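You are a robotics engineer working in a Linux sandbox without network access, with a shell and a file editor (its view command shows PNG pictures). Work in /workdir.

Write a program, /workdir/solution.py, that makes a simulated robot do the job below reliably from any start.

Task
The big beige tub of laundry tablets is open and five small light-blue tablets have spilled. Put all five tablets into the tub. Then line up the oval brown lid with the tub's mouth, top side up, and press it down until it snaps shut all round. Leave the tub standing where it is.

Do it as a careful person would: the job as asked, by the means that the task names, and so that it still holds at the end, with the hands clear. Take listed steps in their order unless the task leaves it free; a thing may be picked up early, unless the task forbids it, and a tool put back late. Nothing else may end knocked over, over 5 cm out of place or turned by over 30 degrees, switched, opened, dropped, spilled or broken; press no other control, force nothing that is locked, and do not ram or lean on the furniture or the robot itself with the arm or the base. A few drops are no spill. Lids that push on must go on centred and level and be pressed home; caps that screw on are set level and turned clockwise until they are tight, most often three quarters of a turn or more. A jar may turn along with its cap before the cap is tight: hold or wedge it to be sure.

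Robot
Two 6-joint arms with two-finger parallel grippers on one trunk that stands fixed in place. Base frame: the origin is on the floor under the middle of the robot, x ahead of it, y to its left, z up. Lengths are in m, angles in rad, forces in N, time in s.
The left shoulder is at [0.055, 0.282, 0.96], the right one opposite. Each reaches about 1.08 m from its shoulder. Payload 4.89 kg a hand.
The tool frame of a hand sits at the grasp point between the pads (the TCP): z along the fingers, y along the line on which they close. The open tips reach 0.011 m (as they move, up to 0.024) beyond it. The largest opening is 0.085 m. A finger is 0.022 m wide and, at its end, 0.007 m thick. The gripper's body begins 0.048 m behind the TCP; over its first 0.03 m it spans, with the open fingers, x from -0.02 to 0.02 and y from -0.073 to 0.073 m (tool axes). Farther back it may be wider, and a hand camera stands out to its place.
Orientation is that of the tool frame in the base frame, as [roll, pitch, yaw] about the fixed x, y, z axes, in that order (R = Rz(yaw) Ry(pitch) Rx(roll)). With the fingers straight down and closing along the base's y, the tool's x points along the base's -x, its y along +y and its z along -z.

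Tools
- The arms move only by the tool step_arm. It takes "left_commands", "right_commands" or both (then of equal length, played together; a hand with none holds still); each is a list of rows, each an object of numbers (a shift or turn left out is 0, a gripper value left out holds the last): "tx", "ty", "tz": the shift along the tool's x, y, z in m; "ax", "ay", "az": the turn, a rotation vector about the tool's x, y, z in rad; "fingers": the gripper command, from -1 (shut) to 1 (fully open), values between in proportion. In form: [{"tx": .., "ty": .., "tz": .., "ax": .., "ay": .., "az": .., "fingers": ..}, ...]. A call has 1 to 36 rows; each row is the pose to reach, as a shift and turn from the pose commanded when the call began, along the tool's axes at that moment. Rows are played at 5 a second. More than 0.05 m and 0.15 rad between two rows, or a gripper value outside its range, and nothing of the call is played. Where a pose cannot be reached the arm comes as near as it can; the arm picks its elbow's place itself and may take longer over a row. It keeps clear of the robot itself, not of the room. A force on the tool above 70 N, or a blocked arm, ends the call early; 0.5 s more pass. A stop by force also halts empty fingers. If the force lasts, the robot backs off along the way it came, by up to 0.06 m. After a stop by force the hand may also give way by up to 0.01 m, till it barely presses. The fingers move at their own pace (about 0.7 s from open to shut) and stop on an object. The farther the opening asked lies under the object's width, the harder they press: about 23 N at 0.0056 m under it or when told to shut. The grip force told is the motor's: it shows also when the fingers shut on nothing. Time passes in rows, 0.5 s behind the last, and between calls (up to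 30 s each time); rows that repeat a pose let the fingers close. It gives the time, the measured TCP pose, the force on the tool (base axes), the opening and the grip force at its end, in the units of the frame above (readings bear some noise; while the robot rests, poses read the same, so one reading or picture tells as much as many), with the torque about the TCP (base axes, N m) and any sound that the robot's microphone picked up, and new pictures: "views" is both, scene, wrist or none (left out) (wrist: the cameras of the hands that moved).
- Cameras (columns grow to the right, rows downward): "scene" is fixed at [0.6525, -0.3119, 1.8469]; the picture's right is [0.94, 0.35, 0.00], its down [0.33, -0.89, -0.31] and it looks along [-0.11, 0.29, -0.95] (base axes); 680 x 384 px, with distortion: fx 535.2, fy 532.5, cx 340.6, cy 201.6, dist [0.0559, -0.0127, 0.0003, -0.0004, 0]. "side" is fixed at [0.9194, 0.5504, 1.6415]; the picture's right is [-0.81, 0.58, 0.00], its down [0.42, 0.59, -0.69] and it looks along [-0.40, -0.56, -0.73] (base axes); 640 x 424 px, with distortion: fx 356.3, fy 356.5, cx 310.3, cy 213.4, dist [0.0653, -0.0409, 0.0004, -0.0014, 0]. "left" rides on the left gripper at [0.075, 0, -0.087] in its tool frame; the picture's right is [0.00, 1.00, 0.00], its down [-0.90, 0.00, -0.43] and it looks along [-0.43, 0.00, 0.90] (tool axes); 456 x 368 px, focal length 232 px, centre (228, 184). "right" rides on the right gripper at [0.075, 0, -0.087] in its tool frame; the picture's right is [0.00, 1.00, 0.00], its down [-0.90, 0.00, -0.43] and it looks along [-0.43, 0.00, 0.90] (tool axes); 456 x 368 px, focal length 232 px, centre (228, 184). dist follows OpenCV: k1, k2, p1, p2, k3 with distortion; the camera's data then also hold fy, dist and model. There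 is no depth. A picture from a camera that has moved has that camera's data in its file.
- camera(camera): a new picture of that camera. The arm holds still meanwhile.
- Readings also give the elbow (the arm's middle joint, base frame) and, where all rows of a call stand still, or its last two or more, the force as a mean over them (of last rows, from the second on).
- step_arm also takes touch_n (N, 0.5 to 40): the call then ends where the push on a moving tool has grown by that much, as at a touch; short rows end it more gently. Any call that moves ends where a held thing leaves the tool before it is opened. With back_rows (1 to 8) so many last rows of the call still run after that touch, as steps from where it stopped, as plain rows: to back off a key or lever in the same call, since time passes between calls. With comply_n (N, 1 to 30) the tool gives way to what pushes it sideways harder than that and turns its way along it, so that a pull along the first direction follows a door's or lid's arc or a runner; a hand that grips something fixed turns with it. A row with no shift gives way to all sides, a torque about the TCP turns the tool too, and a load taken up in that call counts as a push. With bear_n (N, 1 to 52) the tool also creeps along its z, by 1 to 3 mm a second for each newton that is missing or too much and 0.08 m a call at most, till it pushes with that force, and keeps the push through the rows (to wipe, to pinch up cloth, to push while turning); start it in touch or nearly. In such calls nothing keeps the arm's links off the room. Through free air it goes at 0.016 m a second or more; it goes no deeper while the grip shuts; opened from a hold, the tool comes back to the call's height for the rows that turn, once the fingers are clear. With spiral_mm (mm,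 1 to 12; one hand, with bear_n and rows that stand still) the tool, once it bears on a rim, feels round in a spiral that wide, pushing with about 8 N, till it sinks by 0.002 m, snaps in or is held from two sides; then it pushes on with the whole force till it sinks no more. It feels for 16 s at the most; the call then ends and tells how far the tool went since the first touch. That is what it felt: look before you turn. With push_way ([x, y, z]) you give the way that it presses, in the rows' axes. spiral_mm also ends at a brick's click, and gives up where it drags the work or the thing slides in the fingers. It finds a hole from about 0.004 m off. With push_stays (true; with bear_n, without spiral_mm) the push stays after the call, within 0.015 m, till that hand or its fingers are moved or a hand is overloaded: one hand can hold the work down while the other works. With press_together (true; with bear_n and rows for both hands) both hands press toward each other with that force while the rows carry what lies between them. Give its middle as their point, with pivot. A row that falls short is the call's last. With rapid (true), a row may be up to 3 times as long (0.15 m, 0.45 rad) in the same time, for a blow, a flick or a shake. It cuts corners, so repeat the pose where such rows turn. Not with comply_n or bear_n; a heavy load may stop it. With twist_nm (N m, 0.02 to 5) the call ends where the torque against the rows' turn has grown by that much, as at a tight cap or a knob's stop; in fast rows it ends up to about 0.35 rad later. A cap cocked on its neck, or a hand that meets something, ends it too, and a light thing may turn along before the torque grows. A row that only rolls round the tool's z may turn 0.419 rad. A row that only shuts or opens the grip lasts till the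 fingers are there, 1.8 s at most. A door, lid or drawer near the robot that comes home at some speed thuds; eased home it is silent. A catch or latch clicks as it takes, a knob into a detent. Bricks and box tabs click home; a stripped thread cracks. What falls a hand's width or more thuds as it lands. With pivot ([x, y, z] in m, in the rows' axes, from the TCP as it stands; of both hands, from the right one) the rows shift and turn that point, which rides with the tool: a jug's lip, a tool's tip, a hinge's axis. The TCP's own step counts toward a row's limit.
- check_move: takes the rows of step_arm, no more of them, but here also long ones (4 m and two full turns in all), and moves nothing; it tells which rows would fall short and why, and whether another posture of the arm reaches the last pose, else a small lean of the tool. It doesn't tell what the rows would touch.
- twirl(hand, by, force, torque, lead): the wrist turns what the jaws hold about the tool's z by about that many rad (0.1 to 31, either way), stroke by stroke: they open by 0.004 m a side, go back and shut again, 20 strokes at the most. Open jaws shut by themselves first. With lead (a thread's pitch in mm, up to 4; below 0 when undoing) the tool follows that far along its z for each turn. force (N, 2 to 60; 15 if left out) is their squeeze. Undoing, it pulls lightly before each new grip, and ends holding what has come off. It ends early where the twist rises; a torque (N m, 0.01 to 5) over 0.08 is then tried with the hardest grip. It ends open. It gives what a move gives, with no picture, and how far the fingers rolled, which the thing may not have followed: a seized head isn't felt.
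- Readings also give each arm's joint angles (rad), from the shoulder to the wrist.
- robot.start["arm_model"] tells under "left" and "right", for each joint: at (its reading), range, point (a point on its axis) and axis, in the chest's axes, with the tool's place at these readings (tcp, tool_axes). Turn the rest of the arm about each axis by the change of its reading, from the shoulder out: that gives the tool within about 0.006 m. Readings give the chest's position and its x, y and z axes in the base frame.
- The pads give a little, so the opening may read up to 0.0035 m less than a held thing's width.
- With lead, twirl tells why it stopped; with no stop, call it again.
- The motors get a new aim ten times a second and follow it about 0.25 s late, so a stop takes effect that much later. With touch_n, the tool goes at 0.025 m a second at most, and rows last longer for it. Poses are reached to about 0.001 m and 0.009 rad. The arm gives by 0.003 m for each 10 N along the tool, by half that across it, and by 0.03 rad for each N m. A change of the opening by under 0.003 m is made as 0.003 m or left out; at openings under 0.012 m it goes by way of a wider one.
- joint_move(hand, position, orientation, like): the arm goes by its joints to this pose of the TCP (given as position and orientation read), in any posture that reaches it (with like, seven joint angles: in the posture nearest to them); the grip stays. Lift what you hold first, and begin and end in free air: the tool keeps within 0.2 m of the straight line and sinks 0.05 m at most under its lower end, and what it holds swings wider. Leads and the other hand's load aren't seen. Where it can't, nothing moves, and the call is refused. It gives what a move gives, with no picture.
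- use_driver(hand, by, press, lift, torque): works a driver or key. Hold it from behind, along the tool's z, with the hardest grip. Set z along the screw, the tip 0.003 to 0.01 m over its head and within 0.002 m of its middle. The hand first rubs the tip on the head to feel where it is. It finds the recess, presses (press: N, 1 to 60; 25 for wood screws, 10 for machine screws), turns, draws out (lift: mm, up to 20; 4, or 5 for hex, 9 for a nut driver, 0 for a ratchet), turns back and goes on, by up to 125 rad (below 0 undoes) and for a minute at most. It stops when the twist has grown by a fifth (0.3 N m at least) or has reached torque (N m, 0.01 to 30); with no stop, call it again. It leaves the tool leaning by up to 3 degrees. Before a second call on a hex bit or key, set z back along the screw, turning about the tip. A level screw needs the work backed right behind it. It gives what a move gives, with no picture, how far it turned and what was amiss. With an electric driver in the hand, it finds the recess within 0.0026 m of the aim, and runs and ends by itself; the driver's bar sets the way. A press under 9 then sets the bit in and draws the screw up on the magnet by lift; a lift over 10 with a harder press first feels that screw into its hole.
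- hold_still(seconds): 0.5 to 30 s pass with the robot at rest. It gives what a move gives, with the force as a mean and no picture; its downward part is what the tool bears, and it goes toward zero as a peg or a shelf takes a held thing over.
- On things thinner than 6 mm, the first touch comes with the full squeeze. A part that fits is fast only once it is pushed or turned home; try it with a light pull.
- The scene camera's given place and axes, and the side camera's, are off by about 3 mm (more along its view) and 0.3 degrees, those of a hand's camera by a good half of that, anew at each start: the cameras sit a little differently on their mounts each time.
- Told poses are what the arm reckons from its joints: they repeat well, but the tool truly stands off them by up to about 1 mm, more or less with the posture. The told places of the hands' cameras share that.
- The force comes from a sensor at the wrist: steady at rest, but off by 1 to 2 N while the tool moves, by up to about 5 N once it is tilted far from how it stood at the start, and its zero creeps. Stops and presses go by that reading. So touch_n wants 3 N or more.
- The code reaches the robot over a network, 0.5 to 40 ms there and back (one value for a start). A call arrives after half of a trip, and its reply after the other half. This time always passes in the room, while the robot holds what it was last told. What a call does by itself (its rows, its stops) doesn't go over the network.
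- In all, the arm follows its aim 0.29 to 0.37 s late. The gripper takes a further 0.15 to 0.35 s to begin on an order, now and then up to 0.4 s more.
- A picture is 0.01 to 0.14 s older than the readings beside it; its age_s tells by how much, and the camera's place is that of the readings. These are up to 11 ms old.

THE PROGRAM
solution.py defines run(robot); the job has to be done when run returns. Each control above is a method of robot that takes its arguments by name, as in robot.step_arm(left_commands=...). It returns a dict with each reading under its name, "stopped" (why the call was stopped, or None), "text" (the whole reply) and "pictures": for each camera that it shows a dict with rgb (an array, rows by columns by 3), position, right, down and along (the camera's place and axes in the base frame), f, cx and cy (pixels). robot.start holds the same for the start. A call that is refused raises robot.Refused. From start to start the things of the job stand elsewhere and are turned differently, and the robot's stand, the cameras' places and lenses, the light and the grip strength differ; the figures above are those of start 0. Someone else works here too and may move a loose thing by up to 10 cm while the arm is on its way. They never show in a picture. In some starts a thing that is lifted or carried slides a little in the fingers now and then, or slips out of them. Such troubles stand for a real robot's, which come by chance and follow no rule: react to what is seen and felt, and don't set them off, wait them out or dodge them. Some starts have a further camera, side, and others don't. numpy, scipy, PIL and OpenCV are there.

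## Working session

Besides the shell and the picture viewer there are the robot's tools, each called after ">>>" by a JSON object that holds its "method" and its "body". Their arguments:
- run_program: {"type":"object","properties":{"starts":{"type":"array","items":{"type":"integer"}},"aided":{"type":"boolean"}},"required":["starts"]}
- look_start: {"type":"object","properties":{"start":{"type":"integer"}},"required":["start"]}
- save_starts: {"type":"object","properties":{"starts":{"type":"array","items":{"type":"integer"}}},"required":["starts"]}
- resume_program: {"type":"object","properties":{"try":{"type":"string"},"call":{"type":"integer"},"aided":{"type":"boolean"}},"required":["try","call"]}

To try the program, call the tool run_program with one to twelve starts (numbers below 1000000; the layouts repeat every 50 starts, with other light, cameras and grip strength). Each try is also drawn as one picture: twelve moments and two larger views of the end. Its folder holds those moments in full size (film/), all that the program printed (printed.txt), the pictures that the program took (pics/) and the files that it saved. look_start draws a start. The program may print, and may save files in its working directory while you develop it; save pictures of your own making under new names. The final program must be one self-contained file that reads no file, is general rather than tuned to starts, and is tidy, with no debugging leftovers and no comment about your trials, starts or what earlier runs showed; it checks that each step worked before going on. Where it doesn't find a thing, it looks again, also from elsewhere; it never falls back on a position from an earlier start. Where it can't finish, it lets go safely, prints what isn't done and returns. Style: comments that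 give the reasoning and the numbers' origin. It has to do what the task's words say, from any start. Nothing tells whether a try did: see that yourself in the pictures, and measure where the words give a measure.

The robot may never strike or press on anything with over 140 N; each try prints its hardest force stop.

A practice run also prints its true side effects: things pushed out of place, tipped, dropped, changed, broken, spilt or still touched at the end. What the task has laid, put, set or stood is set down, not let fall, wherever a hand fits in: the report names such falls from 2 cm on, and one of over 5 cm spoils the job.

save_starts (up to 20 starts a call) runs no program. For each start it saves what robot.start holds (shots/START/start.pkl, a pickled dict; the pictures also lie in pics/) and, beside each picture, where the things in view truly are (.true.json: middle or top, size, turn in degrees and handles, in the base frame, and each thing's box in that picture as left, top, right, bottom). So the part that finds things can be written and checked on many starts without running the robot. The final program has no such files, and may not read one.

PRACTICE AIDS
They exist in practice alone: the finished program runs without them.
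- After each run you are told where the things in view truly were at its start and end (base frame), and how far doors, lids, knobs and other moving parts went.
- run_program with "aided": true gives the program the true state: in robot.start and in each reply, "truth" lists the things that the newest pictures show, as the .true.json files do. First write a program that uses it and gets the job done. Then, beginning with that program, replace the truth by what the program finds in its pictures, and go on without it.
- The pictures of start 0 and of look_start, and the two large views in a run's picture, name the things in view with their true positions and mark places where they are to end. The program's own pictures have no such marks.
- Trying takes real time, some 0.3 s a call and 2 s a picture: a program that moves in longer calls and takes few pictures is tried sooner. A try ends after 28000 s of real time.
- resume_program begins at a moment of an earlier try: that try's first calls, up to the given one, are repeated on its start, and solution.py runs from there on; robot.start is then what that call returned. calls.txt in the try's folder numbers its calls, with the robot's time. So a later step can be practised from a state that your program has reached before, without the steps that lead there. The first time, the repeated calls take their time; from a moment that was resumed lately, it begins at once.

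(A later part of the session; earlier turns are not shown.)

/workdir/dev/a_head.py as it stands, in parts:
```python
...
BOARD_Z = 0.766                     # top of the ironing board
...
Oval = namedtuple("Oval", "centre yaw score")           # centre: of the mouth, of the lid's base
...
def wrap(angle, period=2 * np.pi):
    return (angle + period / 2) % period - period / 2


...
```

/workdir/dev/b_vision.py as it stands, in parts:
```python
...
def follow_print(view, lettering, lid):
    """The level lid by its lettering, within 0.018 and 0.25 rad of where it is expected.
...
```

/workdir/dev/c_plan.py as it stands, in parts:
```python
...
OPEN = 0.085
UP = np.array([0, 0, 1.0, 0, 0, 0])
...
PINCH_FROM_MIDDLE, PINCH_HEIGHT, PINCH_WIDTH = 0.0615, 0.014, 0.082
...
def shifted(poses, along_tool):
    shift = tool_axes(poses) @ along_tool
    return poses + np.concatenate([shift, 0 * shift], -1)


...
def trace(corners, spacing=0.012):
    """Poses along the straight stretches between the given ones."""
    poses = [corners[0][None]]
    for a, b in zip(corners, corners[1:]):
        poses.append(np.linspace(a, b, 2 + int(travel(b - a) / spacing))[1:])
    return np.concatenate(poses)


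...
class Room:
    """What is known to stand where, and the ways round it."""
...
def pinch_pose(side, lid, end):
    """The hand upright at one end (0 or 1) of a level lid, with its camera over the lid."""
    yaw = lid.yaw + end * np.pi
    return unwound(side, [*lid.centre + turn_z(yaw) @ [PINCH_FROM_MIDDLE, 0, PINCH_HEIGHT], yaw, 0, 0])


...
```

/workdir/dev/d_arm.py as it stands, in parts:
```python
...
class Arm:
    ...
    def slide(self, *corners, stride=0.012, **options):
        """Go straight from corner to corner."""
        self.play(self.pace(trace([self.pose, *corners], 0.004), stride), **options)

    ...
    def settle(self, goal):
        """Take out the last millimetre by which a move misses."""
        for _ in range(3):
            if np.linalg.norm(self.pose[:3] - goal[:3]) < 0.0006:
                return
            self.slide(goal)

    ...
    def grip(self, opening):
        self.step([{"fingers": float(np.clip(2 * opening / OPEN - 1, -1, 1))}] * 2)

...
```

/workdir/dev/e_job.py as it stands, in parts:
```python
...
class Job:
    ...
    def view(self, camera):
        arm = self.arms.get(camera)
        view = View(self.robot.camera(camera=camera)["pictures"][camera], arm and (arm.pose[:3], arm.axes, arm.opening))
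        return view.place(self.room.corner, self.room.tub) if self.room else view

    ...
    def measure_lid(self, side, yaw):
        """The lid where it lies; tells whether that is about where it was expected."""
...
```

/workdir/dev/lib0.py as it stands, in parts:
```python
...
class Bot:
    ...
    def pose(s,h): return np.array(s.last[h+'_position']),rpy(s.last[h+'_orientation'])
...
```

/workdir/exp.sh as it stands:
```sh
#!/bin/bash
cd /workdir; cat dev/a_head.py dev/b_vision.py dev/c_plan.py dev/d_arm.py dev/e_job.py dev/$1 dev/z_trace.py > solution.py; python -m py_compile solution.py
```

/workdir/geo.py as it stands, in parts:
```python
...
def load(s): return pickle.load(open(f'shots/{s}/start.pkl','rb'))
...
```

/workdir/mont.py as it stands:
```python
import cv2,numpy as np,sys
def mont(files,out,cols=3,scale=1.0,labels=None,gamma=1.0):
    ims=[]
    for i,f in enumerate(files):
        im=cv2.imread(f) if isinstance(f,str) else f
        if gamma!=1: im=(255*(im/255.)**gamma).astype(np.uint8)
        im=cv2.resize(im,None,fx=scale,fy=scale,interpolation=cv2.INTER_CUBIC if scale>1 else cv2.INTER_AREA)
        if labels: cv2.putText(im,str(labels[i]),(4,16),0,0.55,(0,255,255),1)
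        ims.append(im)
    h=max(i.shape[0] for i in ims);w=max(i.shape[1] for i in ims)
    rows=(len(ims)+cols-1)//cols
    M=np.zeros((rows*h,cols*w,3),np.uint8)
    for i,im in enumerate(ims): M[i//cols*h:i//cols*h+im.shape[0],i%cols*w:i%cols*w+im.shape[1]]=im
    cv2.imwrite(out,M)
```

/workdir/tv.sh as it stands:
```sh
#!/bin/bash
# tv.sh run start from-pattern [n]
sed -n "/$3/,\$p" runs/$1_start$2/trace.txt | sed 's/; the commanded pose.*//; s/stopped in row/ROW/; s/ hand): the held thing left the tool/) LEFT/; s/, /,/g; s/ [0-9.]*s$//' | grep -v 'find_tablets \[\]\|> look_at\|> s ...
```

>>> {"method": "resume_program", "body": {"try": "runs/017_start3", "call": 93}}

```text
start 3: the program ran to its end; ended at 375 s after 97 calls; force stops 0; side effects: none; picture: runs/018_start3/film.png
truly, at the start (base frame, m): laundry tablet middle [0.861, 0.111, 0.775], turned -145.0 degrees; laundry tablet tub middle [0.75, 0.01, 0.872], turned -90.0 degrees; laundry tablet middle [0.77, 0.233, 0.775], turned -25.0 degrees; laundry tablet middle [0.643, 0.059, 0.775], turned -180.0 degrees; laundry tablet middle [0.632, 0.255, 0.775], turned -120.0 degrees; laundry tablet middle [0.64, 0.153, 0.775], turned -87.0 degrees
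truly, at the end (base frame, m): laundry tablet middle [0.773, 0.065, 0.784], turned 141.0 degrees; laundry tablet tub middle [0.749, 0.009, 0.872], turned -90.0 degrees; laundry tablet middle [0.767, -0.029, 0.784], turned -34.0 degrees; laundry tablet middle [0.746, 0.007, 0.807], turned -177.0 degrees; laundry tablet middle [0.753, 0.009, 0.784], turned 155.0 degrees; laundry tablet middle [0.713, -0.042, 0.786], turned -61.0 degrees; tablet tub lid middle [0.696, -0.239, 0.776], turned -93.0 degrees; clothes peg jaw middle [0.754, -0.374, 0.771], turned to -0.0 degrees (shut 0.0, open 18.0); clothes peg middle [0.757, -0.382, 0.771], turned 35.0 degrees; clothes peg middle [0.762, -0.389, 0.771], turned -145.0 degrees; clothes peg jaw middle [0.768, -0.39, 0.781], turned to -0.0 degrees (shut 0.0, open 18.0); clothes peg middle [0.764, -0.398, 0.781], turned -13.0 degrees; clothes peg jaw middle [0.765, -0.398, 0.771], turned to -0.0 degrees (shut 0.0, open 18.0); clothes peg jaw middle [0.775, -0.403, 0.771], turned to -0.0 degrees (shut 0.0, open 18.0); clothes peg middle [0.778, -0.412, 0.771], turned 34.0 degrees; ironing board middle [0.744, -0.186, 0.743], turned -90.0 degrees
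truly, parts that move: top desk drawer slides from 0 (shut) to 400 (open) mm: 0 at the start, 0 to 0 on the way, 0 at the end; contact plate of the iron dock slides from 0 (shut) to 4 (open) mm: -0 at the start, -0 to -0 on the way, -0 at the end; iron dial turns from 0 (shut) to 180 (open) degrees: 180 at the start, 180 to 180 on the way, 180 at the end; iron box lid turns from 0 (shut) to 110 (open) degrees: 100 at the start, 100 to 100 on the way, 100 at the end; iron box flap turns from 0 (shut) to 150 (open) degrees: 11.9 at the start, 11.9 to 11.9 on the way, 11.9 at the end; wide desk drawer slides from 0 (shut) to 400 (open) mm: 0 at the start, 0 to 0 on the way, 0 at the end; clothes peg jaw turns from 0 (shut) to 18 (open) degrees: -0 at the start, -0 to -0 on the way, -0 at the end; clothes peg jaw turns from 0 (shut) to 18 (open) degrees: -0 at the start, -0 to -0 on the way, -0 at the end
0.0605 0.0 shut (61.3 -0.9 14.1 y-0.7 s0.97) 0.0813 32.8
  lifted (61.2 -1.2 14.9 y-0.7 s0.97) 0.0806 32.3 [-0.7, 0.6, 2.0] [-0.2, 0.6, -0.3] [-0.11, -0.03, -0.01]
  held (61.3 -1.1 15.0 y-0.7 s0.97) 0.0806 32.0
  shaken (65.3 -1.1 16.6 y-0.6 s0.97) 0.0774 32.3
  shaken (65.3 -1.0 16.9 y-0.6 s0.97) 0.0774 32.6
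0.0605 0.078 shut (60.1 -1.3 13.4 y-0.0 s0.97) 0.0819 17.7
  lifted (60.4 -1.3 14.1 y-0.1 s0.97) 0.0819 17.9 [-0.3, 0.8, 0.3] [0.0, 0.7, -0.4] [-0.11, 0.0, 0.0]
  held (60.6 -1.3 14.1 y-0.1 s0.97) 0.0819 17.5
  shaken (63.2 -1.2 20.2 y-0.1 s0.90) 0.0806 19.0
  shaken (63.5 -1.2 20.0 y-0.1 s0.90) 0.0803 18.0
0.0605 0.07 shut (60.6 -1.0 14.3 y-0.4 s0.97) 0.0816 32.3
  lifted (60.7 -1.0 14.3 y-0.4 s0.97) 0.0816 33.1 [-0.3, 0.3, 1.2] [-0.4, 0.6, 0.1] [-0.1, -0.05, 0.0]
  held (60.8 -0.9 14.3 y-0.4 s0.97) 0.0816 32.5
  shaken (61.1 -1.4 14.5 y-0.4 s0.97) 0.0816 32.2
  shaken (61.1 -1.3 14.5 y-0.5 s0.97) 0.0816 32.5
0.059 0.0 shut (59.9 -0.7 14.1 y-0.5 s0.97) 0.0826 32.6
  lifted (59.9 -1.0 14.4 y-0.5 s0.97) 0.0819 32.8 [0.0, 0.3, -0.2] [-0.1, 0.5, 0.2] [-0.09, -0.01, 0.0]
  held (60.1 -0.9 14.5 y-0.5 s0.97) 0.0819 32.2
  shaken (60.2 -0.9 14.6 y-0.5 s0.97) 0.0819 32.2
  shaken (60.1 -0.9 14.6 y-0.5 s0.97) 0.0819 32.4
0.063 0.0 shut (63.2 -0.8 13.8 y-0.7 s0.97) 0.0794 32.5
  lifted (63.2 -0.9 14.2 y-0.7 s0.97) 0.0794 32.4 [-0.3, 0.4, 0.8] [-0.3, 0.5, 0.1] [-0.09, -0.03, -0.01]
  held (63.3 -0.9 14.3 y-0.7 s0.97) 0.0794 32.1
  shaken (63.2 -1.1 14.3 y-0.6 s0.97) 0.0794 32.7
  shaken (63.2 -1.1 14.3 y-0.6 s0.97) 0.0794 32.5
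```

```bash
cd /workdir && for s in 0 2 3 8 9 22; do echo "== $s"; python - $s <<'EOF'
import re,sys
out=[];cur=[]
for l in open(f'runs/017_start{sys.argv[1]}/trace.txt'):
    m=re.search(r'#\d+ t.* w ([\d.]+) ([\d.]+)',l)
    if not m: continue
    w,f=float(m[1]),float(m[2])
    if f>5 and w>0.01:
        if not cur or abs(cur[-1][0]-w)>1e-4 or abs(cur[-1][1]-f)>3: cur.append((w,f))
    elif cur:
        out.append('>'.join('%.1f/%d'%(w*1000,f) for w,f in cur)+(' LOST' if 'left the' in l else '')); cur=[]
print(' | '.join(out))
EOF
done
```

```text
== 0
28.1/22 | 28.1/21 | 28.1/22 | 38.0/22 | 28.1/21 | 80.7/17>80.7/22 LOST | 80.7/17>80.7/22>77.3/18 LOST | 81.7/18>81.7/22
== 2
28.0/43 | 28.0/43 | 28.0/43 | 28.0/42 | 28.0/42 | 82.4/16>82.4/41
== 3
28.2/25 | 28.2/25 | 28.2/25 | 28.2/25 LOST | 28.2/26 | 28.2/26 LOST | 28.2/25 | 80.3/17 LOST | 81.3/17>79.7/19 LOST | 80.6/17>79.4/17 LOST | 80.0/31>80.0/20>79.7/18 | 80.3/17 LOST | 80.3/17>80.0/18 | 80.6/17 LOST | 81.6/19 LOST
== 8
28.0/27 | 28.0/27 | 28.0/27 | 38.1/27 | 38.1/27 | 83.2/16>83.2/27 | 81.5/17>81.5/28
== 9
27.9/28 | 27.9/28 | 27.9/28 | 27.9/27 | 27.9/28 | 83.6/17>83.6/28
== 22
28.0/23 | 28.0/23 | 28.0/23 | 28.0/22 | 28.0/24 | 80.3/17>80.0/18
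```

```bash
cd /workdir && cat > dev/x2.py <<'EOF'

def run(robot):
    job=Job(robot); job.room=room=Room(job.arms,np.array([0.57,0.328]),Oval(np.array([0.748,0.009,0.978]),np.radians(90),1))
    room.lid=home=Oval(np.array([0.699,-0.251,BOARD_Z]),np.pi/2,1)
    arm=job.arms['right']; job.measure_lid('right',-np.pi/2)
    def rel():
        l=follow_print(job.view('right'),job.lettering,Oval(shifted(arm.pose,[0.062,0,0.014])[:3],arm.pose[3],1))
        q=(l.centre-arm.pose[:3])@arm.axes
        return '(%.1f %.1f %.1f y%.1f s%.2f)'%(*(q*1000),np.degrees(wrap(l.yaw-arm.pose[3],np.pi)),l.score), l
    for d in [0.059]*8:
      try:
        p=shifted(pinch_pose('right',room.lid,1),[PINCH_FROM_MIDDLE-d,0,0]); out=shifted(p,[d-0.069,0,0])
        arm.slide(out+0.02*UP,out); arm.slide(p,stride=0.002); arm.settle(p)
        arm.grip(0); print('shut',rel()[0],arm.opening,arm.squeeze); w=arm.opening
        base=np.array([0.70,-0.32,0.80,-np.pi/2,0,0])
        for k in range(10):
            arm.slide(base+[0.04*(-1)**k,0,0,0,0,0],stride=0.02)
            if abs(arm.opening-w)>0.0004: print('   ',k,rel()[0],arm.opening); w=arm.opening
        print('    end',rel()[0],arm.opening)
        arm.slide(base); arm.slide(base-0.018*UP,stride=0.004); arm.grip(OPEN)
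        arm.slide(shifted(arm.pose,[-0.006,0,0]),stride=0.003); f,l=rel()
        room.lid=Oval(np.r_[l.centre[:2],BOARD_Z],np.pi/2+wrap(l.yaw-np.pi/2,np.pi),1)
      except Hitch as h:
        print('   ',k,h)
        with suppress(Hitch): arm.grip(OPEN)
        with suppress(Hitch): arm.slide(arm.pose+0.05*UP)
        room.lid=home
        job.measure_lid('right',-np.pi/2) or job.measure_lid('right',-np.pi/2)
EOF
./exp.sh x2.py
```

```text
(no output)
```

>>> {"method": "resume_program", "body": {"try": "runs/017_start3", "call": 93}}

```text
start 3: the program ran to its end; ended at 460 s after 166 calls; force stops 0; side effects: none; picture: runs/019_start3/film.png
truly, at the start (base frame, m): laundry tablet middle [0.861, 0.111, 0.775], turned -145.0 degrees; laundry tablet tub middle [0.75, 0.01, 0.872], turned -90.0 degrees; laundry tablet middle [0.77, 0.233, 0.775], turned -25.0 degrees; laundry tablet middle [0.643, 0.059, 0.775], turned -180.0 degrees; laundry tablet middle [0.632, 0.255, 0.775], turned -120.0 degrees; laundry tablet middle [0.64, 0.153, 0.775], turned -87.0 degrees
truly, at the end (base frame, m): laundry tablet middle [0.773, 0.065, 0.784], turned 141.0 degrees; laundry tablet tub middle [0.749, 0.009, 0.872], turned -90.0 degrees; laundry tablet middle [0.746, 0.007, 0.807], turned -177.0 degrees; tablet tub lid middle [0.713, -0.244, 0.776], turned -84.0 degrees; clothes peg jaw middle [0.754, -0.374, 0.771], turned to -0.0 degrees (shut 0.0, open 18.0); clothes peg middle [0.757, -0.382, 0.771], turned 35.0 degrees; clothes peg jaw middle [0.768, -0.39, 0.781], turned to -0.0 degrees (shut 0.0, open 18.0); clothes peg middle [0.762, -0.389, 0.771], turned -145.0 degrees; clothes peg middle [0.764, -0.398, 0.781], turned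 -13.0 degrees; ironing board middle [0.744, -0.186, 0.743], turned -90.0 degrees; clothes peg jaw middle [0.765, -0.398, 0.771], turned to -0.0 degrees (shut 0.0, open 18.0); clothes peg jaw middle [0.775, -0.403, 0.771], turned to -0.0 degrees (shut 0.0, open 18.0); clothes peg middle [0.778, -0.412, 0.771], turned 34.0 degrees; clothes peg jaw middle [0.837, -0.369, 0.771], turned to -0.0 degrees (shut 0.0, open 18.0); clothes peg middle [0.839, -0.378, 0.771], turned 27.0 degrees; clothes peg middle [0.843, -0.386, 0.771], turned -152.0 degrees
truly, parts that move: clothes peg jaw turns from 0 (shut) to 18 (open) degrees: -0 at the start, -0 to -0 on the way, -0 at the end; clothes peg jaw turns from 0 (shut) to 18 (open) degrees: -0 at the start, -0 to -0 on the way, -0 at the end; clothes peg jaw turns from 0 (shut) to 18 (open) degrees: -0 at the start, -0 to -0 on the way, -0 at the end; clothes peg jaw turns from 0 (shut) to 18 (open) degrees: -0 at the start, -0 to -0 on the way, -0 at the end; clothes peg jaw turns from 0 (shut) to 18 (open) degrees: -0 at the start, -0 to -0 on the way, -0 at the end; clothes peg jaw turns from 0 (shut) to 18 (open) degrees: -0 at the start, -0 to -0 on the way, -0 at the end; clothes peg jaw turns from 0 (shut) to 18 (open) degrees: -0 at the start, -0 to -0 on the way, -0 at the end
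shut (59.3 -1.4 14.0 y-0.1 s0.97) 0.0829 32.8
    end (59.6 -1.0 14.2 y-0.0 s0.97) 0.0829
shut (59.8 -1.3 14.4 y-0.4 s0.97) 0.0826 32.5
    7 (65.0 -1.0 18.3 y-0.5 s0.96) 0.0784
    end (65.0 -0.7 19.0 y-0.5 s0.96) 0.0784
shut (59.9 -0.9 13.9 y-0.9 s0.97) 0.0826 32.4
    end (59.7 -1.0 14.5 y-0.9 s0.97) 0.0826
shut (59.0 -1.6 14.4 y0.2 s0.97) 0.0829 32.3
    3 (61.3 -0.9 15.5 y-0.4 s0.97) 0.0813
    end (61.4 -1.1 15.8 y-0.4 s0.97) 0.0813
shut (59.9 -1.0 14.1 y-0.4 s0.97) 0.0826 33.2
    end (59.9 -1.0 14.3 y-0.3 s0.97) 0.0826
shut (59.9 -1.0 14.4 y-0.7 s0.97) 0.0826 32.4
    1 (64.6 -1.0 17.5 y-0.4 s0.96) 0.0784
    end (64.9 -1.0 17.9 y-0.5 s0.96) 0.0784
shut (60.2 -1.0 14.5 y-0.4 s0.97) 0.0819 32.2
    9 (65.7 -0.7 18.8 y-0.6 s0.95) 0.0781
    end (65.7 -0.7 18.8 y-0.6 s0.95) 0.0781
shut (59.3 -1.1 14.0 y-0.5 s0.97) 0.0829 32.7
    4 stopped in row 5 (right hand): the held thing left the tool
```

```bash
cd /workdir && for s in 8 9 22; do echo "== $s"; grep -B14 'recover' runs/017_start$s/trace.txt | sed 's/, /,/g; s/ [0-9.]*s$//' | grep -v pic | cut -c1-190; done
```

```text
== 8
  #18 t39 l n2 [0.7827,-0.0095,1.0374] [100.9,-0.2,0.1] F [0.6,0.4,-0.9] w 0.0619 0.1 
  #19 t44 l n20 [0.6628,0.1431,0.8613] [-5.9,-0.0,-0.1] F [0.9,0.3,0.3] w 0.0619 0.0 
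    find_tablets [T([0.655,0.099] y80 h18 s0.74),T([0.622,0.012] y0 h18 s0.69),T([0.816,0.123] y158 h18 s0.60),T([0.736,0.126] y16 h18 s0.59)]
    tablet_grasp G(left m0.022 [0.655,0.099,0.792,-1.745,-0.0,-0.0] o0.052 w0.028)
  #21 t47 l n2 [0.6627,0.1431,0.8615] [-5.8,-0.0,-0.1] F [0.8,0.3,0.4] w 0.0521 0.0 
  #22 t50 l n16 [0.655,0.0984,0.8621] [-100.0,-0.1,0.1] F [0.4,-0.3,0.2] w 0.0521 0.2 
    find_tablets [T([0.648,0.054] y82 h18 s0.78),T([0.738,0.126] y18 h18 s0.67),T([0.622,0.009] y176 h18 s0.63),T([0.818,0.122] y156 h18 s0.43)]
    tablet_grasp G(left m0.018 [0.649,0.062,0.795,-1.71,-0.063,-0.446] o0.052 w0.028)
  #24 t54 l n8 [0.6537,0.0919,0.8582] [-98.0,-3.5,-25.8] F [-0.1,-0.7,0.2] w 0.0521 0.1 
    find_tablets [T([0.647,0.053] y82 h18 s0.71),T([0.737,0.125] y26 h18 s0.60),T([0.626,0.016] y0 h28 s0.43)]
    tablet_grasp G(left m0.018 [0.648,0.063,0.795,1.431,-0.084,-0.594] o0.052 w0.028)
> recover a tablet does not keep its place
--
    tablet_grasp G(left m0.004 [0.601,0.002,0.792,-2.857,1.025,0.416] o0.052 w0.028)
  #32 t69 l n2 [0.3994,0.3984,1.221] [0.1,-0.0,0.1] F [0.4,0.1,-0.6] w 0.0521 0.0 
  #33 t76 l n33 [0.5431,-0.0204,0.8221] [-163.8,58.7,23.9] F [5.0,1.4,1.0] w 0.0521 0.1 
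    find_tablets [T([0.623,0.011] y0 h18 s0.73),T([0.649,0.054] y90 h18 s0.63),T([0.741,0.127] y30 h18 s0.46),T([0.82,0.124] y128 h18 s0.42)]
    tablet_grasp G(left m0.010 [0.604,0.005,0.795,-2.892,0.799,0.308] o0.052 w0.028)
  #35 t80 l n4 [0.5545,-0.0144,0.8417] [-165.7,45.8,17.4] F [4.1,0.6,-0.3] w 0.0521 0.1 
    find_tablets [T([0.623,0.011] y0 h18 s0.80),T([0.648,0.054] y82 h18 s0.69),T([0.739,0.126] y28 h18 s0.53),T([0.823,0.123] y172 h18 s0.48)]
    tablet_grasp G(left m0.008 [0.602,0.004,0.793,-2.918,1.041,0.382] o0.052 w0.028)
  #37 t84 l n4 [0.5431,-0.018,0.8242] [-167.3,59.6,21.9] F [4.9,1.8,0.9] w 0.0521 0.1 
    find_tablets [T([0.623,0.011] y0 h18 s0.74),T([0.649,0.054] y90 h18 s0.60),T([0.74,0.127] y28 h18 s0.44),T([0.818,0.124] y126 h18 s0.40)]
    tablet_grasp G(left m0.010 [0.605,0.006,0.794,-2.893,0.73,0.197] o0.052 w0.028)
> recover a tablet does not keep its place
== 9
    tablet_grasp G(left m0.021 [0.574,0.076,0.794,-0.349,0.141,-0.051] o0.052 w0.028)
  #40 t92 l n2 [0.699,0.0098,1.0382] [-0.8,-0.0,-0.0] F [-0.3,-0.4,-0.5] w 0.0519 0.1 
  #41 t97 l n19 [0.5642,0.0805,0.8632] [-20.2,8.0,-2.9] F [-0.3,-0.4,-0.6] w 0.0519 0.0 
    find_tablets [T([0.575,0.075] y160 h18 s0.80)]
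    tablet_grasp G(left m0.023 [0.575,0.075,0.792,-0.349,0.0,-0.0] o0.052 w0.028)
  #43 t99 l n3 [0.5746,0.0751,0.8622] [-20.1,-0.1,-0.0] F [-0.8,0.0,0.0] w 0.0519 0.1 
    find_tablets [T([0.576,0.074] y160 h18 s0.81)]
    tablet_grasp G(left m0.022 [0.573,0.075,0.794,-0.349,0.141,-0.051] o0.052 w0.028)
  #45 t101 l n3 [0.5639,0.0795,0.8641] [-19.7,8.0,-3.0] F [-0.1,-0.4,-1.1] w 0.0519 0.0 
    find_tablets [T([0.575,0.075] y160 h18 s0.79)]
    tablet_grasp G(left m0.023 [0.575,0.075,0.792,-0.349,0.0,-0.0] o0.052 w0.028)
> recover a tablet does not keep its place
--
    tablet_grasp G(left m0.018 [0.574,0.076,0.794,-0.349,0.141,-0.051] o0.052 w0.028)
  #53 t112 l n2 [0.399,0.4,1.2192] [-0.3,0.1,-0.1] F [-0.2,-0.3,-0.4] w 0.0519 0.0 
  #54 t115 l n14 [0.566,0.0807,0.8624] [-19.8,8.2,-2.9] F [-0.3,-0.3,-0.3] w 0.0519 0.1 
    find_tablets [T([0.575,0.075] y160 h18 s0.79)]
    tablet_grasp G(left m0.023 [0.575,0.075,0.792,-0.349,0.0,-0.0] o0.052 w0.028)
  #56 t117 l n3 [0.5754,0.0756,0.8623] [-19.8,-0.0,-0.1] F [-0.5,-0.2,0.3] w 0.0519 0.0 
    find_tablets [T([0.576,0.074] y160 h18 s0.82)]
    tablet_grasp G(left m0.022 [0.573,0.075,0.794,-0.349,0.141,-0.051] o0.052 w0.028)
  #58 t120 l n3 [0.5632,0.0789,0.8636] [-20.2,8.2,-3.0] F [0.5,-1.1,-0.6] w 0.0519 0.0 
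    find_tablets [T([0.575,0.075] y160 h18 s0.80)]
    tablet_grasp G(left m0.023 [0.575,0.075,0.792,-0.349,0.0,-0.0] o0.052 w0.028)
> recover a tablet does not keep its place
--
    find_tablets [T([0.576,0.074] y160 h18 s0.79)]
    tablet_grasp G(left m0.022 [0.573,0.075,0.794,-0.349,0.141,-0.051] o0.052 w0.028)
  #73 t143 l n7 [0.5737,0.0749,0.7937] [-19.9,7.9,-3.0] F [-0.1,-0.6,-0.3] w 0.0519 0.0 
  #74 t145 l n2 [0.5737,0.0749,0.7936] [-19.9,7.9,-3.0] F [-0.2,-0.3,-0.4] w 0.0279 27.8 
  #75 t147 l n8 [0.5636,0.0792,0.8693] [-20.0,8.3,-2.9] F [0.0,-0.7,-1.7] w 0.0279 28.1 
> put_in_tub
  #76 t151 l n13 [0.6993,0.0111,1.0379] [-0.4,-0.2,0.0] F [-0.9,0.0,0.1] w 0.0279 28.1 
    fit_mouth O([0.699,0.0101,0.9782] y89.5 s0.69)
  #78 t156 l n11 [0.6995,0.01,0.9286] [-0.4,-0.1,0.0] F [-0.3,-0.8,0.3] w 0.0279 28.2 
  #79 t158 l n2 [0.6995,0.01,0.9286] [-0.9,-0.1,0.0] F [-0.4,-0.4,0.4] w 0.04 0.1  heard: thud
  #80 t160 l n7 [0.6987,0.0099,1.038] [-0.5,0.1,-0.1] F [-0.5,-0.5,-0.7] w 0.04 0.0 
> take_tablet
    tablet_grasp None
> recover no hand can get at a tablet
== 22
    fit_mouth O([0.7945,0.0748,0.9787] y66.0 s0.81)
  #37 t92 l n11 [0.7944,0.0747,0.9288] [-24.1,-0.0,-0.0] F [-0.1,0.0,0.3] w 0.028 23.8 
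  #38 t94 l n2 [0.7944,0.0747,0.9288] [-24.1,0.1,-0.1] F [0.1,0.0,0.2] w 0.0403 0.1  heard: thud
  #39 t96 l n7 [0.7948,0.075,1.0381] [-24.1,0.1,-0.1] F [-0.2,0.0,0.3] w 0.0403 0.1 
> take_tablet
    tablet_grasp G(left m0.021 [0.682,0.238,0.792,-0.14,0.0,-0.0] o0.052 w0.028)
  #40 t97 l n2 [0.7949,0.075,1.0392] [-24.1,-0.4,-0.1] F [-0.5,0.0,-0.1] w 0.0525 0.2 
  #41 t100 l n13 [0.6829,0.2381,0.8621] [-7.9,0.1,0.2] F [-0.7,-0.1,0.4] w 0.0525 0.0 
    find_tablets [T([0.684,0.238] y172 h18 s0.82)]
    tablet_grasp G(left m0.023 [0.684,0.238,0.792,-0.14,0.0,-0.0] o0.052 w0.028)
  #43 t105 l n7 [0.6832,0.2383,0.7925] [-7.9,0.1,0.2] F [-0.1,-0.4,0.8] w 0.0525 0.1 
  #44 t106 l n2 [0.6832,0.2383,0.7925] [-7.9,0.1,0.2] F [-0.3,-0.2,1.2] w 0.0203 0.1 
  #45 t108 l n2 [0.6832,0.2383,0.7925] [-7.9,0.1,0.2] F [0.0,-0.6,1.1] w 0.0525 0.1 
> recover the fingers missed a tablet
```

```bash
cd /workdir && head -16 runs/017_start9/trace.txt | cut -c1-250 | grep find_; ./tv.sh 017 9 'recover no hand' 40 | grep -v pic; ./tv.sh 017 22 'recover the fing' 22 | grep -v 'pic\|fit_m'
```

```text
> find_room
    find_board [0.516, 0.327] 0.1s
    find_tub O([0.7019, 0.0096, 0.9779] y90.1 s0.63) 0.4s
    find_tablets [T([0.809, -0.032] y94 h18 s0.82), T([0.577, 0.076] y160 h18 s0.66), T([0.558, 0.276] y44 h18 s0.60), T([0.629, 0.202] y138 h18 s0.56), T([0.685, 0.28] y50 h18 s0.46)] 1.0s
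    find_tablets [T([0.572, 0.074] y154 h18 s0.49)] 0.8s
    find_tablets [T([0.558, 0.273] y42 h18 s0.57), T([0.576, 0.071] y154 h18 s0.55), T([0.63, 0.199] y138 h18 s0.50), T([0.683, 0.276] y68 h18 s0.37)] 0.9s
    find_tablets [T([0.805, -0.032] y92 h18 s0.73), T([0.574, 0.076] y162 h18 s0.54), T([0.551, 0.278] y220 h28 s0.53), T([0.682, 0.279] y190 h38 s0.42)] 1.0s
> recover no hand can get at a tablet
> survey
  #81 t165 l n15 [0.3982,0.399,1.2185] [-0.0,0.3,0.1] F [-0.1,-0.7,0.0] w 0.04 0.0 
  #82 t167 l n2 [0.3983,0.399,1.2188] [-0.0,0.2,0.1] F [-0.4,-0.6,-0.4] w 0.0851 0.1 
    find_tablets [T([0.809,-0.032] y94 h18 s0.82)]
    find_tablets [T([0.805,-0.032] y92 h18 s0.73)]
    find_lid O([0.651,-0.249,0.766] y90.0 s0.86)
    fit_mouth O([0.7015,0.0095,0.9779] y89.9 s0.63)
    fit_mouth O([0.7015,0.0095,0.9779] y89.9 s0.62)
    find_tub O([0.7015,0.0095,0.9779] y89.9 s0.62)
> take_tablet
    tablet_grasp G(right m-0.012 [0.807,-0.049,0.791,-1.601,0.097,1.098] o0.043 w0.028)
  #87 t173 r n2 [0.4,-0.3598,1.2194] [-0.1,-0.0,-0.0] F [0.3,-0.2,0.1] w 0.0431 0.1 
  #88 t180 r n28 [0.8009,-0.1103,0.8225] [-91.4,5.2,62.9] F [2.1,0.7,1.5] w 0.0431 0.1 
    find_tablets [T([0.805,-0.032] y92 h18 s0.74)]
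    tablet_grasp G(right m-0.006 [0.804,-0.051,0.79,-1.595,0.037,1.099] o0.043 w0.028)
  #90 t186 r n8 [0.8047,-0.0509,0.7896] [-91.3,2.1,63.1] F [2.2,0.6,1.2] w 0.0431 0.1 
  #91 t188 r n2 [0.8047,-0.051,0.7897] [-91.3,2.2,63.1] F [2.1,0.7,1.2] w 0.0279 28.1 
  #92 t190 r n8 [0.8018,-0.1133,0.8278] [-91.7,2.0,63.1] F [1.7,0.9,0.6] w 0.0279 28.1 
> put_in_tub
  #93 t198 r n36 [0.7187,-0.0372,1.0499] [-20.1,3.6,12.7] F [0.9,-0.2,-0.1] w 0.0279 27.8 
  #94 t200 r n8 [0.6984,0.0101,1.0383] [-0.5,-0.0,-0.0] F [0.6,-0.1,-0.4] w 0.0279 28.5 
    fit_mouth O([0.6979,0.0077,0.9781] y89.8 s0.82)
  #96 t206 r n11 [0.6988,0.008,0.9279] [-0.1,0.0,0.0] F [0.6,-0.5,0.2] w 0.0279 28.3 
  #97 t207 r n2 [0.6988,0.008,0.9279] [-0.1,0.0,0.0] F [0.3,-0.5,0.5] w 0.04 0.1  heard: thud
  #98 t210 r n7 [0.6973,0.0077,1.0381] [-0.1,0.0,0.0] F [0.4,-0.3,-0.3] w 0.0405 0.1 
> survey
  #99 t213 r n14 [0.3987,-0.3588,1.2197] [-0.1,0.1,0.1] F [0.5,0.6,0.6] w 0.04 0.0 
  #100 t215 r n2 [0.3988,-0.3588,1.2197] [-0.1,0.0,0.0] F [0.5,0.3,0.4] w 0.0847 0.1 
    find_lid O([0.651,-0.249,0.766] y90.0 s0.85)
> recover the fingers missed a tablet
  #46 t110 l n6 [0.6832,0.238,0.8485] [-7.9,0.1,0.2] F [0.1,-0.3,0.3] w 0.0525 0.0 
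> survey
  #47 t113 l n14 [0.4009,0.4018,1.2197] [-0.1,-0.0,-0.0] F [-0.7,-1.3,-0.5] w 0.0525 0.0 
  #48 t114 l n2 [0.4011,0.4018,1.2197] [-0.1,-0.1,-0.0] F [-0.5,-1.0,-0.5] w 0.0851 0.1 
    find_tablets [T([0.622,0.074] y46 h18 s0.66)]
    find_tablets [T([0.623,0.072] y52 h18 s0.57)]
    find_tablets [T([0.627,0.07] y50 h18 s0.63),T([0.757,0.216] y160 h18 s0.33)]
    find_tablets [T([0.622,0.068] y54 h18 s0.50),T([0.752,0.212] y176 h18 s0.39)]
    find_lid O([0.699,-0.195,0.766] y90.0 s0.75)
    find_tub O([0.7935,0.0769,0.9783] y65.9 s0.60)
> take_tablet
    tablet_grasp G(left m0.019 [0.622,0.074,0.792,0.803,0.0,0.0] o0.052 w0.028)
  #53 t120 l n2 [0.4011,0.4018,1.2197] [-0.1,-0.1,-0.0] F [-0.2,-1.2,-0.4] w 0.0525 0.0 
  #54 t123 l n15 [0.6217,0.0735,0.8638] [45.8,0.2,-0.1] F [-0.2,-0.2,0.6] w 0.0525 0.0 
```

View /workdir/runs/017_start9/film.png

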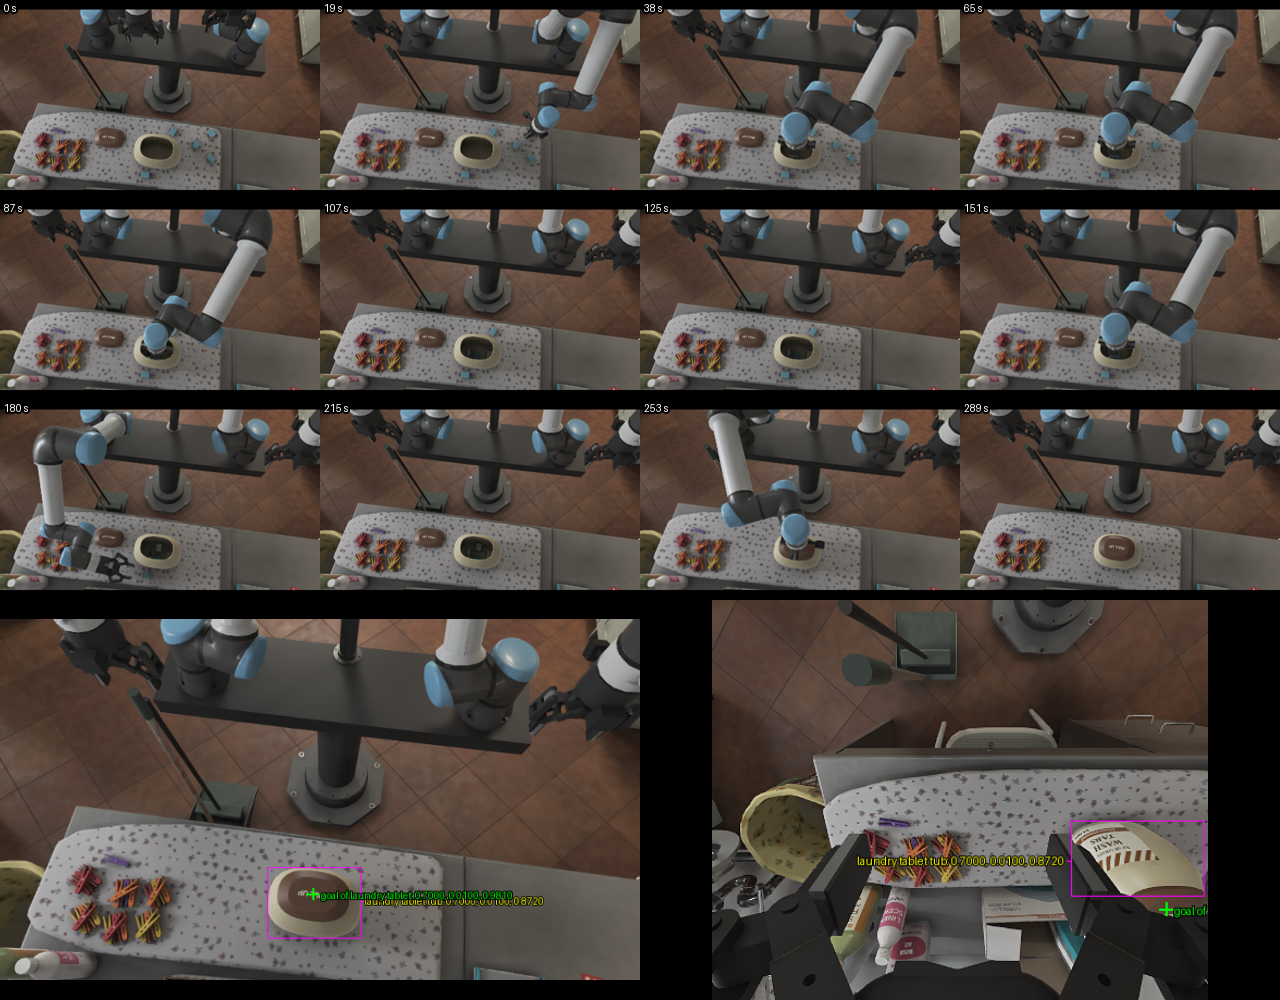

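```bash
cd /workdir && grep -n 'fit_lid\|follow_print\|find_lid O' runs/017_start3/trace.txt | cut -c1-100 | tail -32; python - <<'EOF'
import glob,json
from mont import mont
fs=[f for f in sorted(glob.glob('runs/017_start3/pics/*_right.png')) if json.load(open(f[:-3]+'json'))['position'][2]<1.0]
print(len(fs)); mont(fs[-10:],'v/in.png',4,0.75,labels=[f[-13:-10] for f in fs[-10:]],gamma=0.7)
EOF
```

```text
192:    find_lid O([0.697, -0.251, 0.766] y90.0 s0.87) 0.1s
193:    fit_lid O([0.6984, -0.2514, 0.7661] y89.6 s0.83) 0.0s
217:    find_lid O([0.705, -0.258, 0.766] y90.0 s0.85) 0.4s
234:    find_lid O([0.706, -0.263, 0.766] y96.0 s0.87) 0.1s
235:    fit_lid O([0.7054, -0.2612, 0.7662] y94.2 s0.78) 0.0s
259:    find_lid O([0.672, -0.216, 0.766] y60.0 s0.86) 0.4s
276:    find_lid O([0.673, -0.209, 0.766] y54.0 s0.74) 0.1s
277:    fit_lid O([0.6712, -0.2171, 0.7781] y57.0 s0.86) 0.0s
306:    find_lid O([0.675, -0.216, 0.766] y54.0 s0.86) 0.4s
323:    find_lid O([0.679, -0.209, 0.766] y54.0 s0.76) 0.1s
324:    fit_lid O([0.6754, -0.2156, 0.7775] y52.6 s0.77) 0.0s
339:    follow_print O([0.7608, -0.0025, 1.0097] y-85.1 s0.00) 0.2s
358:    find_lid O([0.675, -0.216, 0.766] y54.0 s0.87) 0.3s
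375:    find_lid O([0.679, -0.212, 0.766] y54.0 s0.75) 0.1s
376:    fit_lid O([0.6748, -0.2167, 0.7775] y51.8 s0.75) 0.0s
398:    find_lid O([0.678, -0.213, 0.766] y54.0 s0.86) 0.4s
415:    find_lid O([0.682, -0.206, 0.766] y54.0 s0.75) 0.1s
416:    fit_lid O([0.6787, -0.2123, 0.7777] y51.6 s0.83) 0.0s
443:    find_lid O([0.768, -0.186, 0.766] y84.0 s0.81) 0.4s
460:    find_lid O([0.769, -0.194, 0.766] y78.0 s0.77) 0.1s
461:    fit_lid O([0.7676, -0.1874, 0.7783] y81.0 s0.82) 0.0s
475:    follow_print O([0.7584, -0.0072, 1.0098] y-79.7 s0.04) 0.2s
493:    find_lid O([0.768, -0.186, 0.766] y84.0 s0.81) 0.4s
510:    find_lid O([0.766, -0.191, 0.766] y78.0 s0.77) 0.1s
511:    fit_lid O([0.7669, -0.1856, 0.7783] y79.9 s0.82) 0.0s
536:    find_lid O([0.792, -0.252, 0.766] y72.0 s0.78) 0.4s
553:    find_lid O([0.796, -0.242, 0.766] y78.0 s0.75) 0.1s
554:    fit_lid O([0.792, -0.2498, 0.7778] y71.9 s0.90) 0.0s
584:    find_lid O([0.573, -0.144, 0.766] y162.0 s0.48) 0.3s
601:    find_lid O([0.571, -0.146, 0.766] y168.0 s0.62) 0.1s
602:    fit_lid O([0.5702, -0.1465, 0.7683] y167.7 s0.38) 0.0s
616:    find_lid O([0.573, -0.144, 0.766] y162.0 s0.48) 0.3s
10
```

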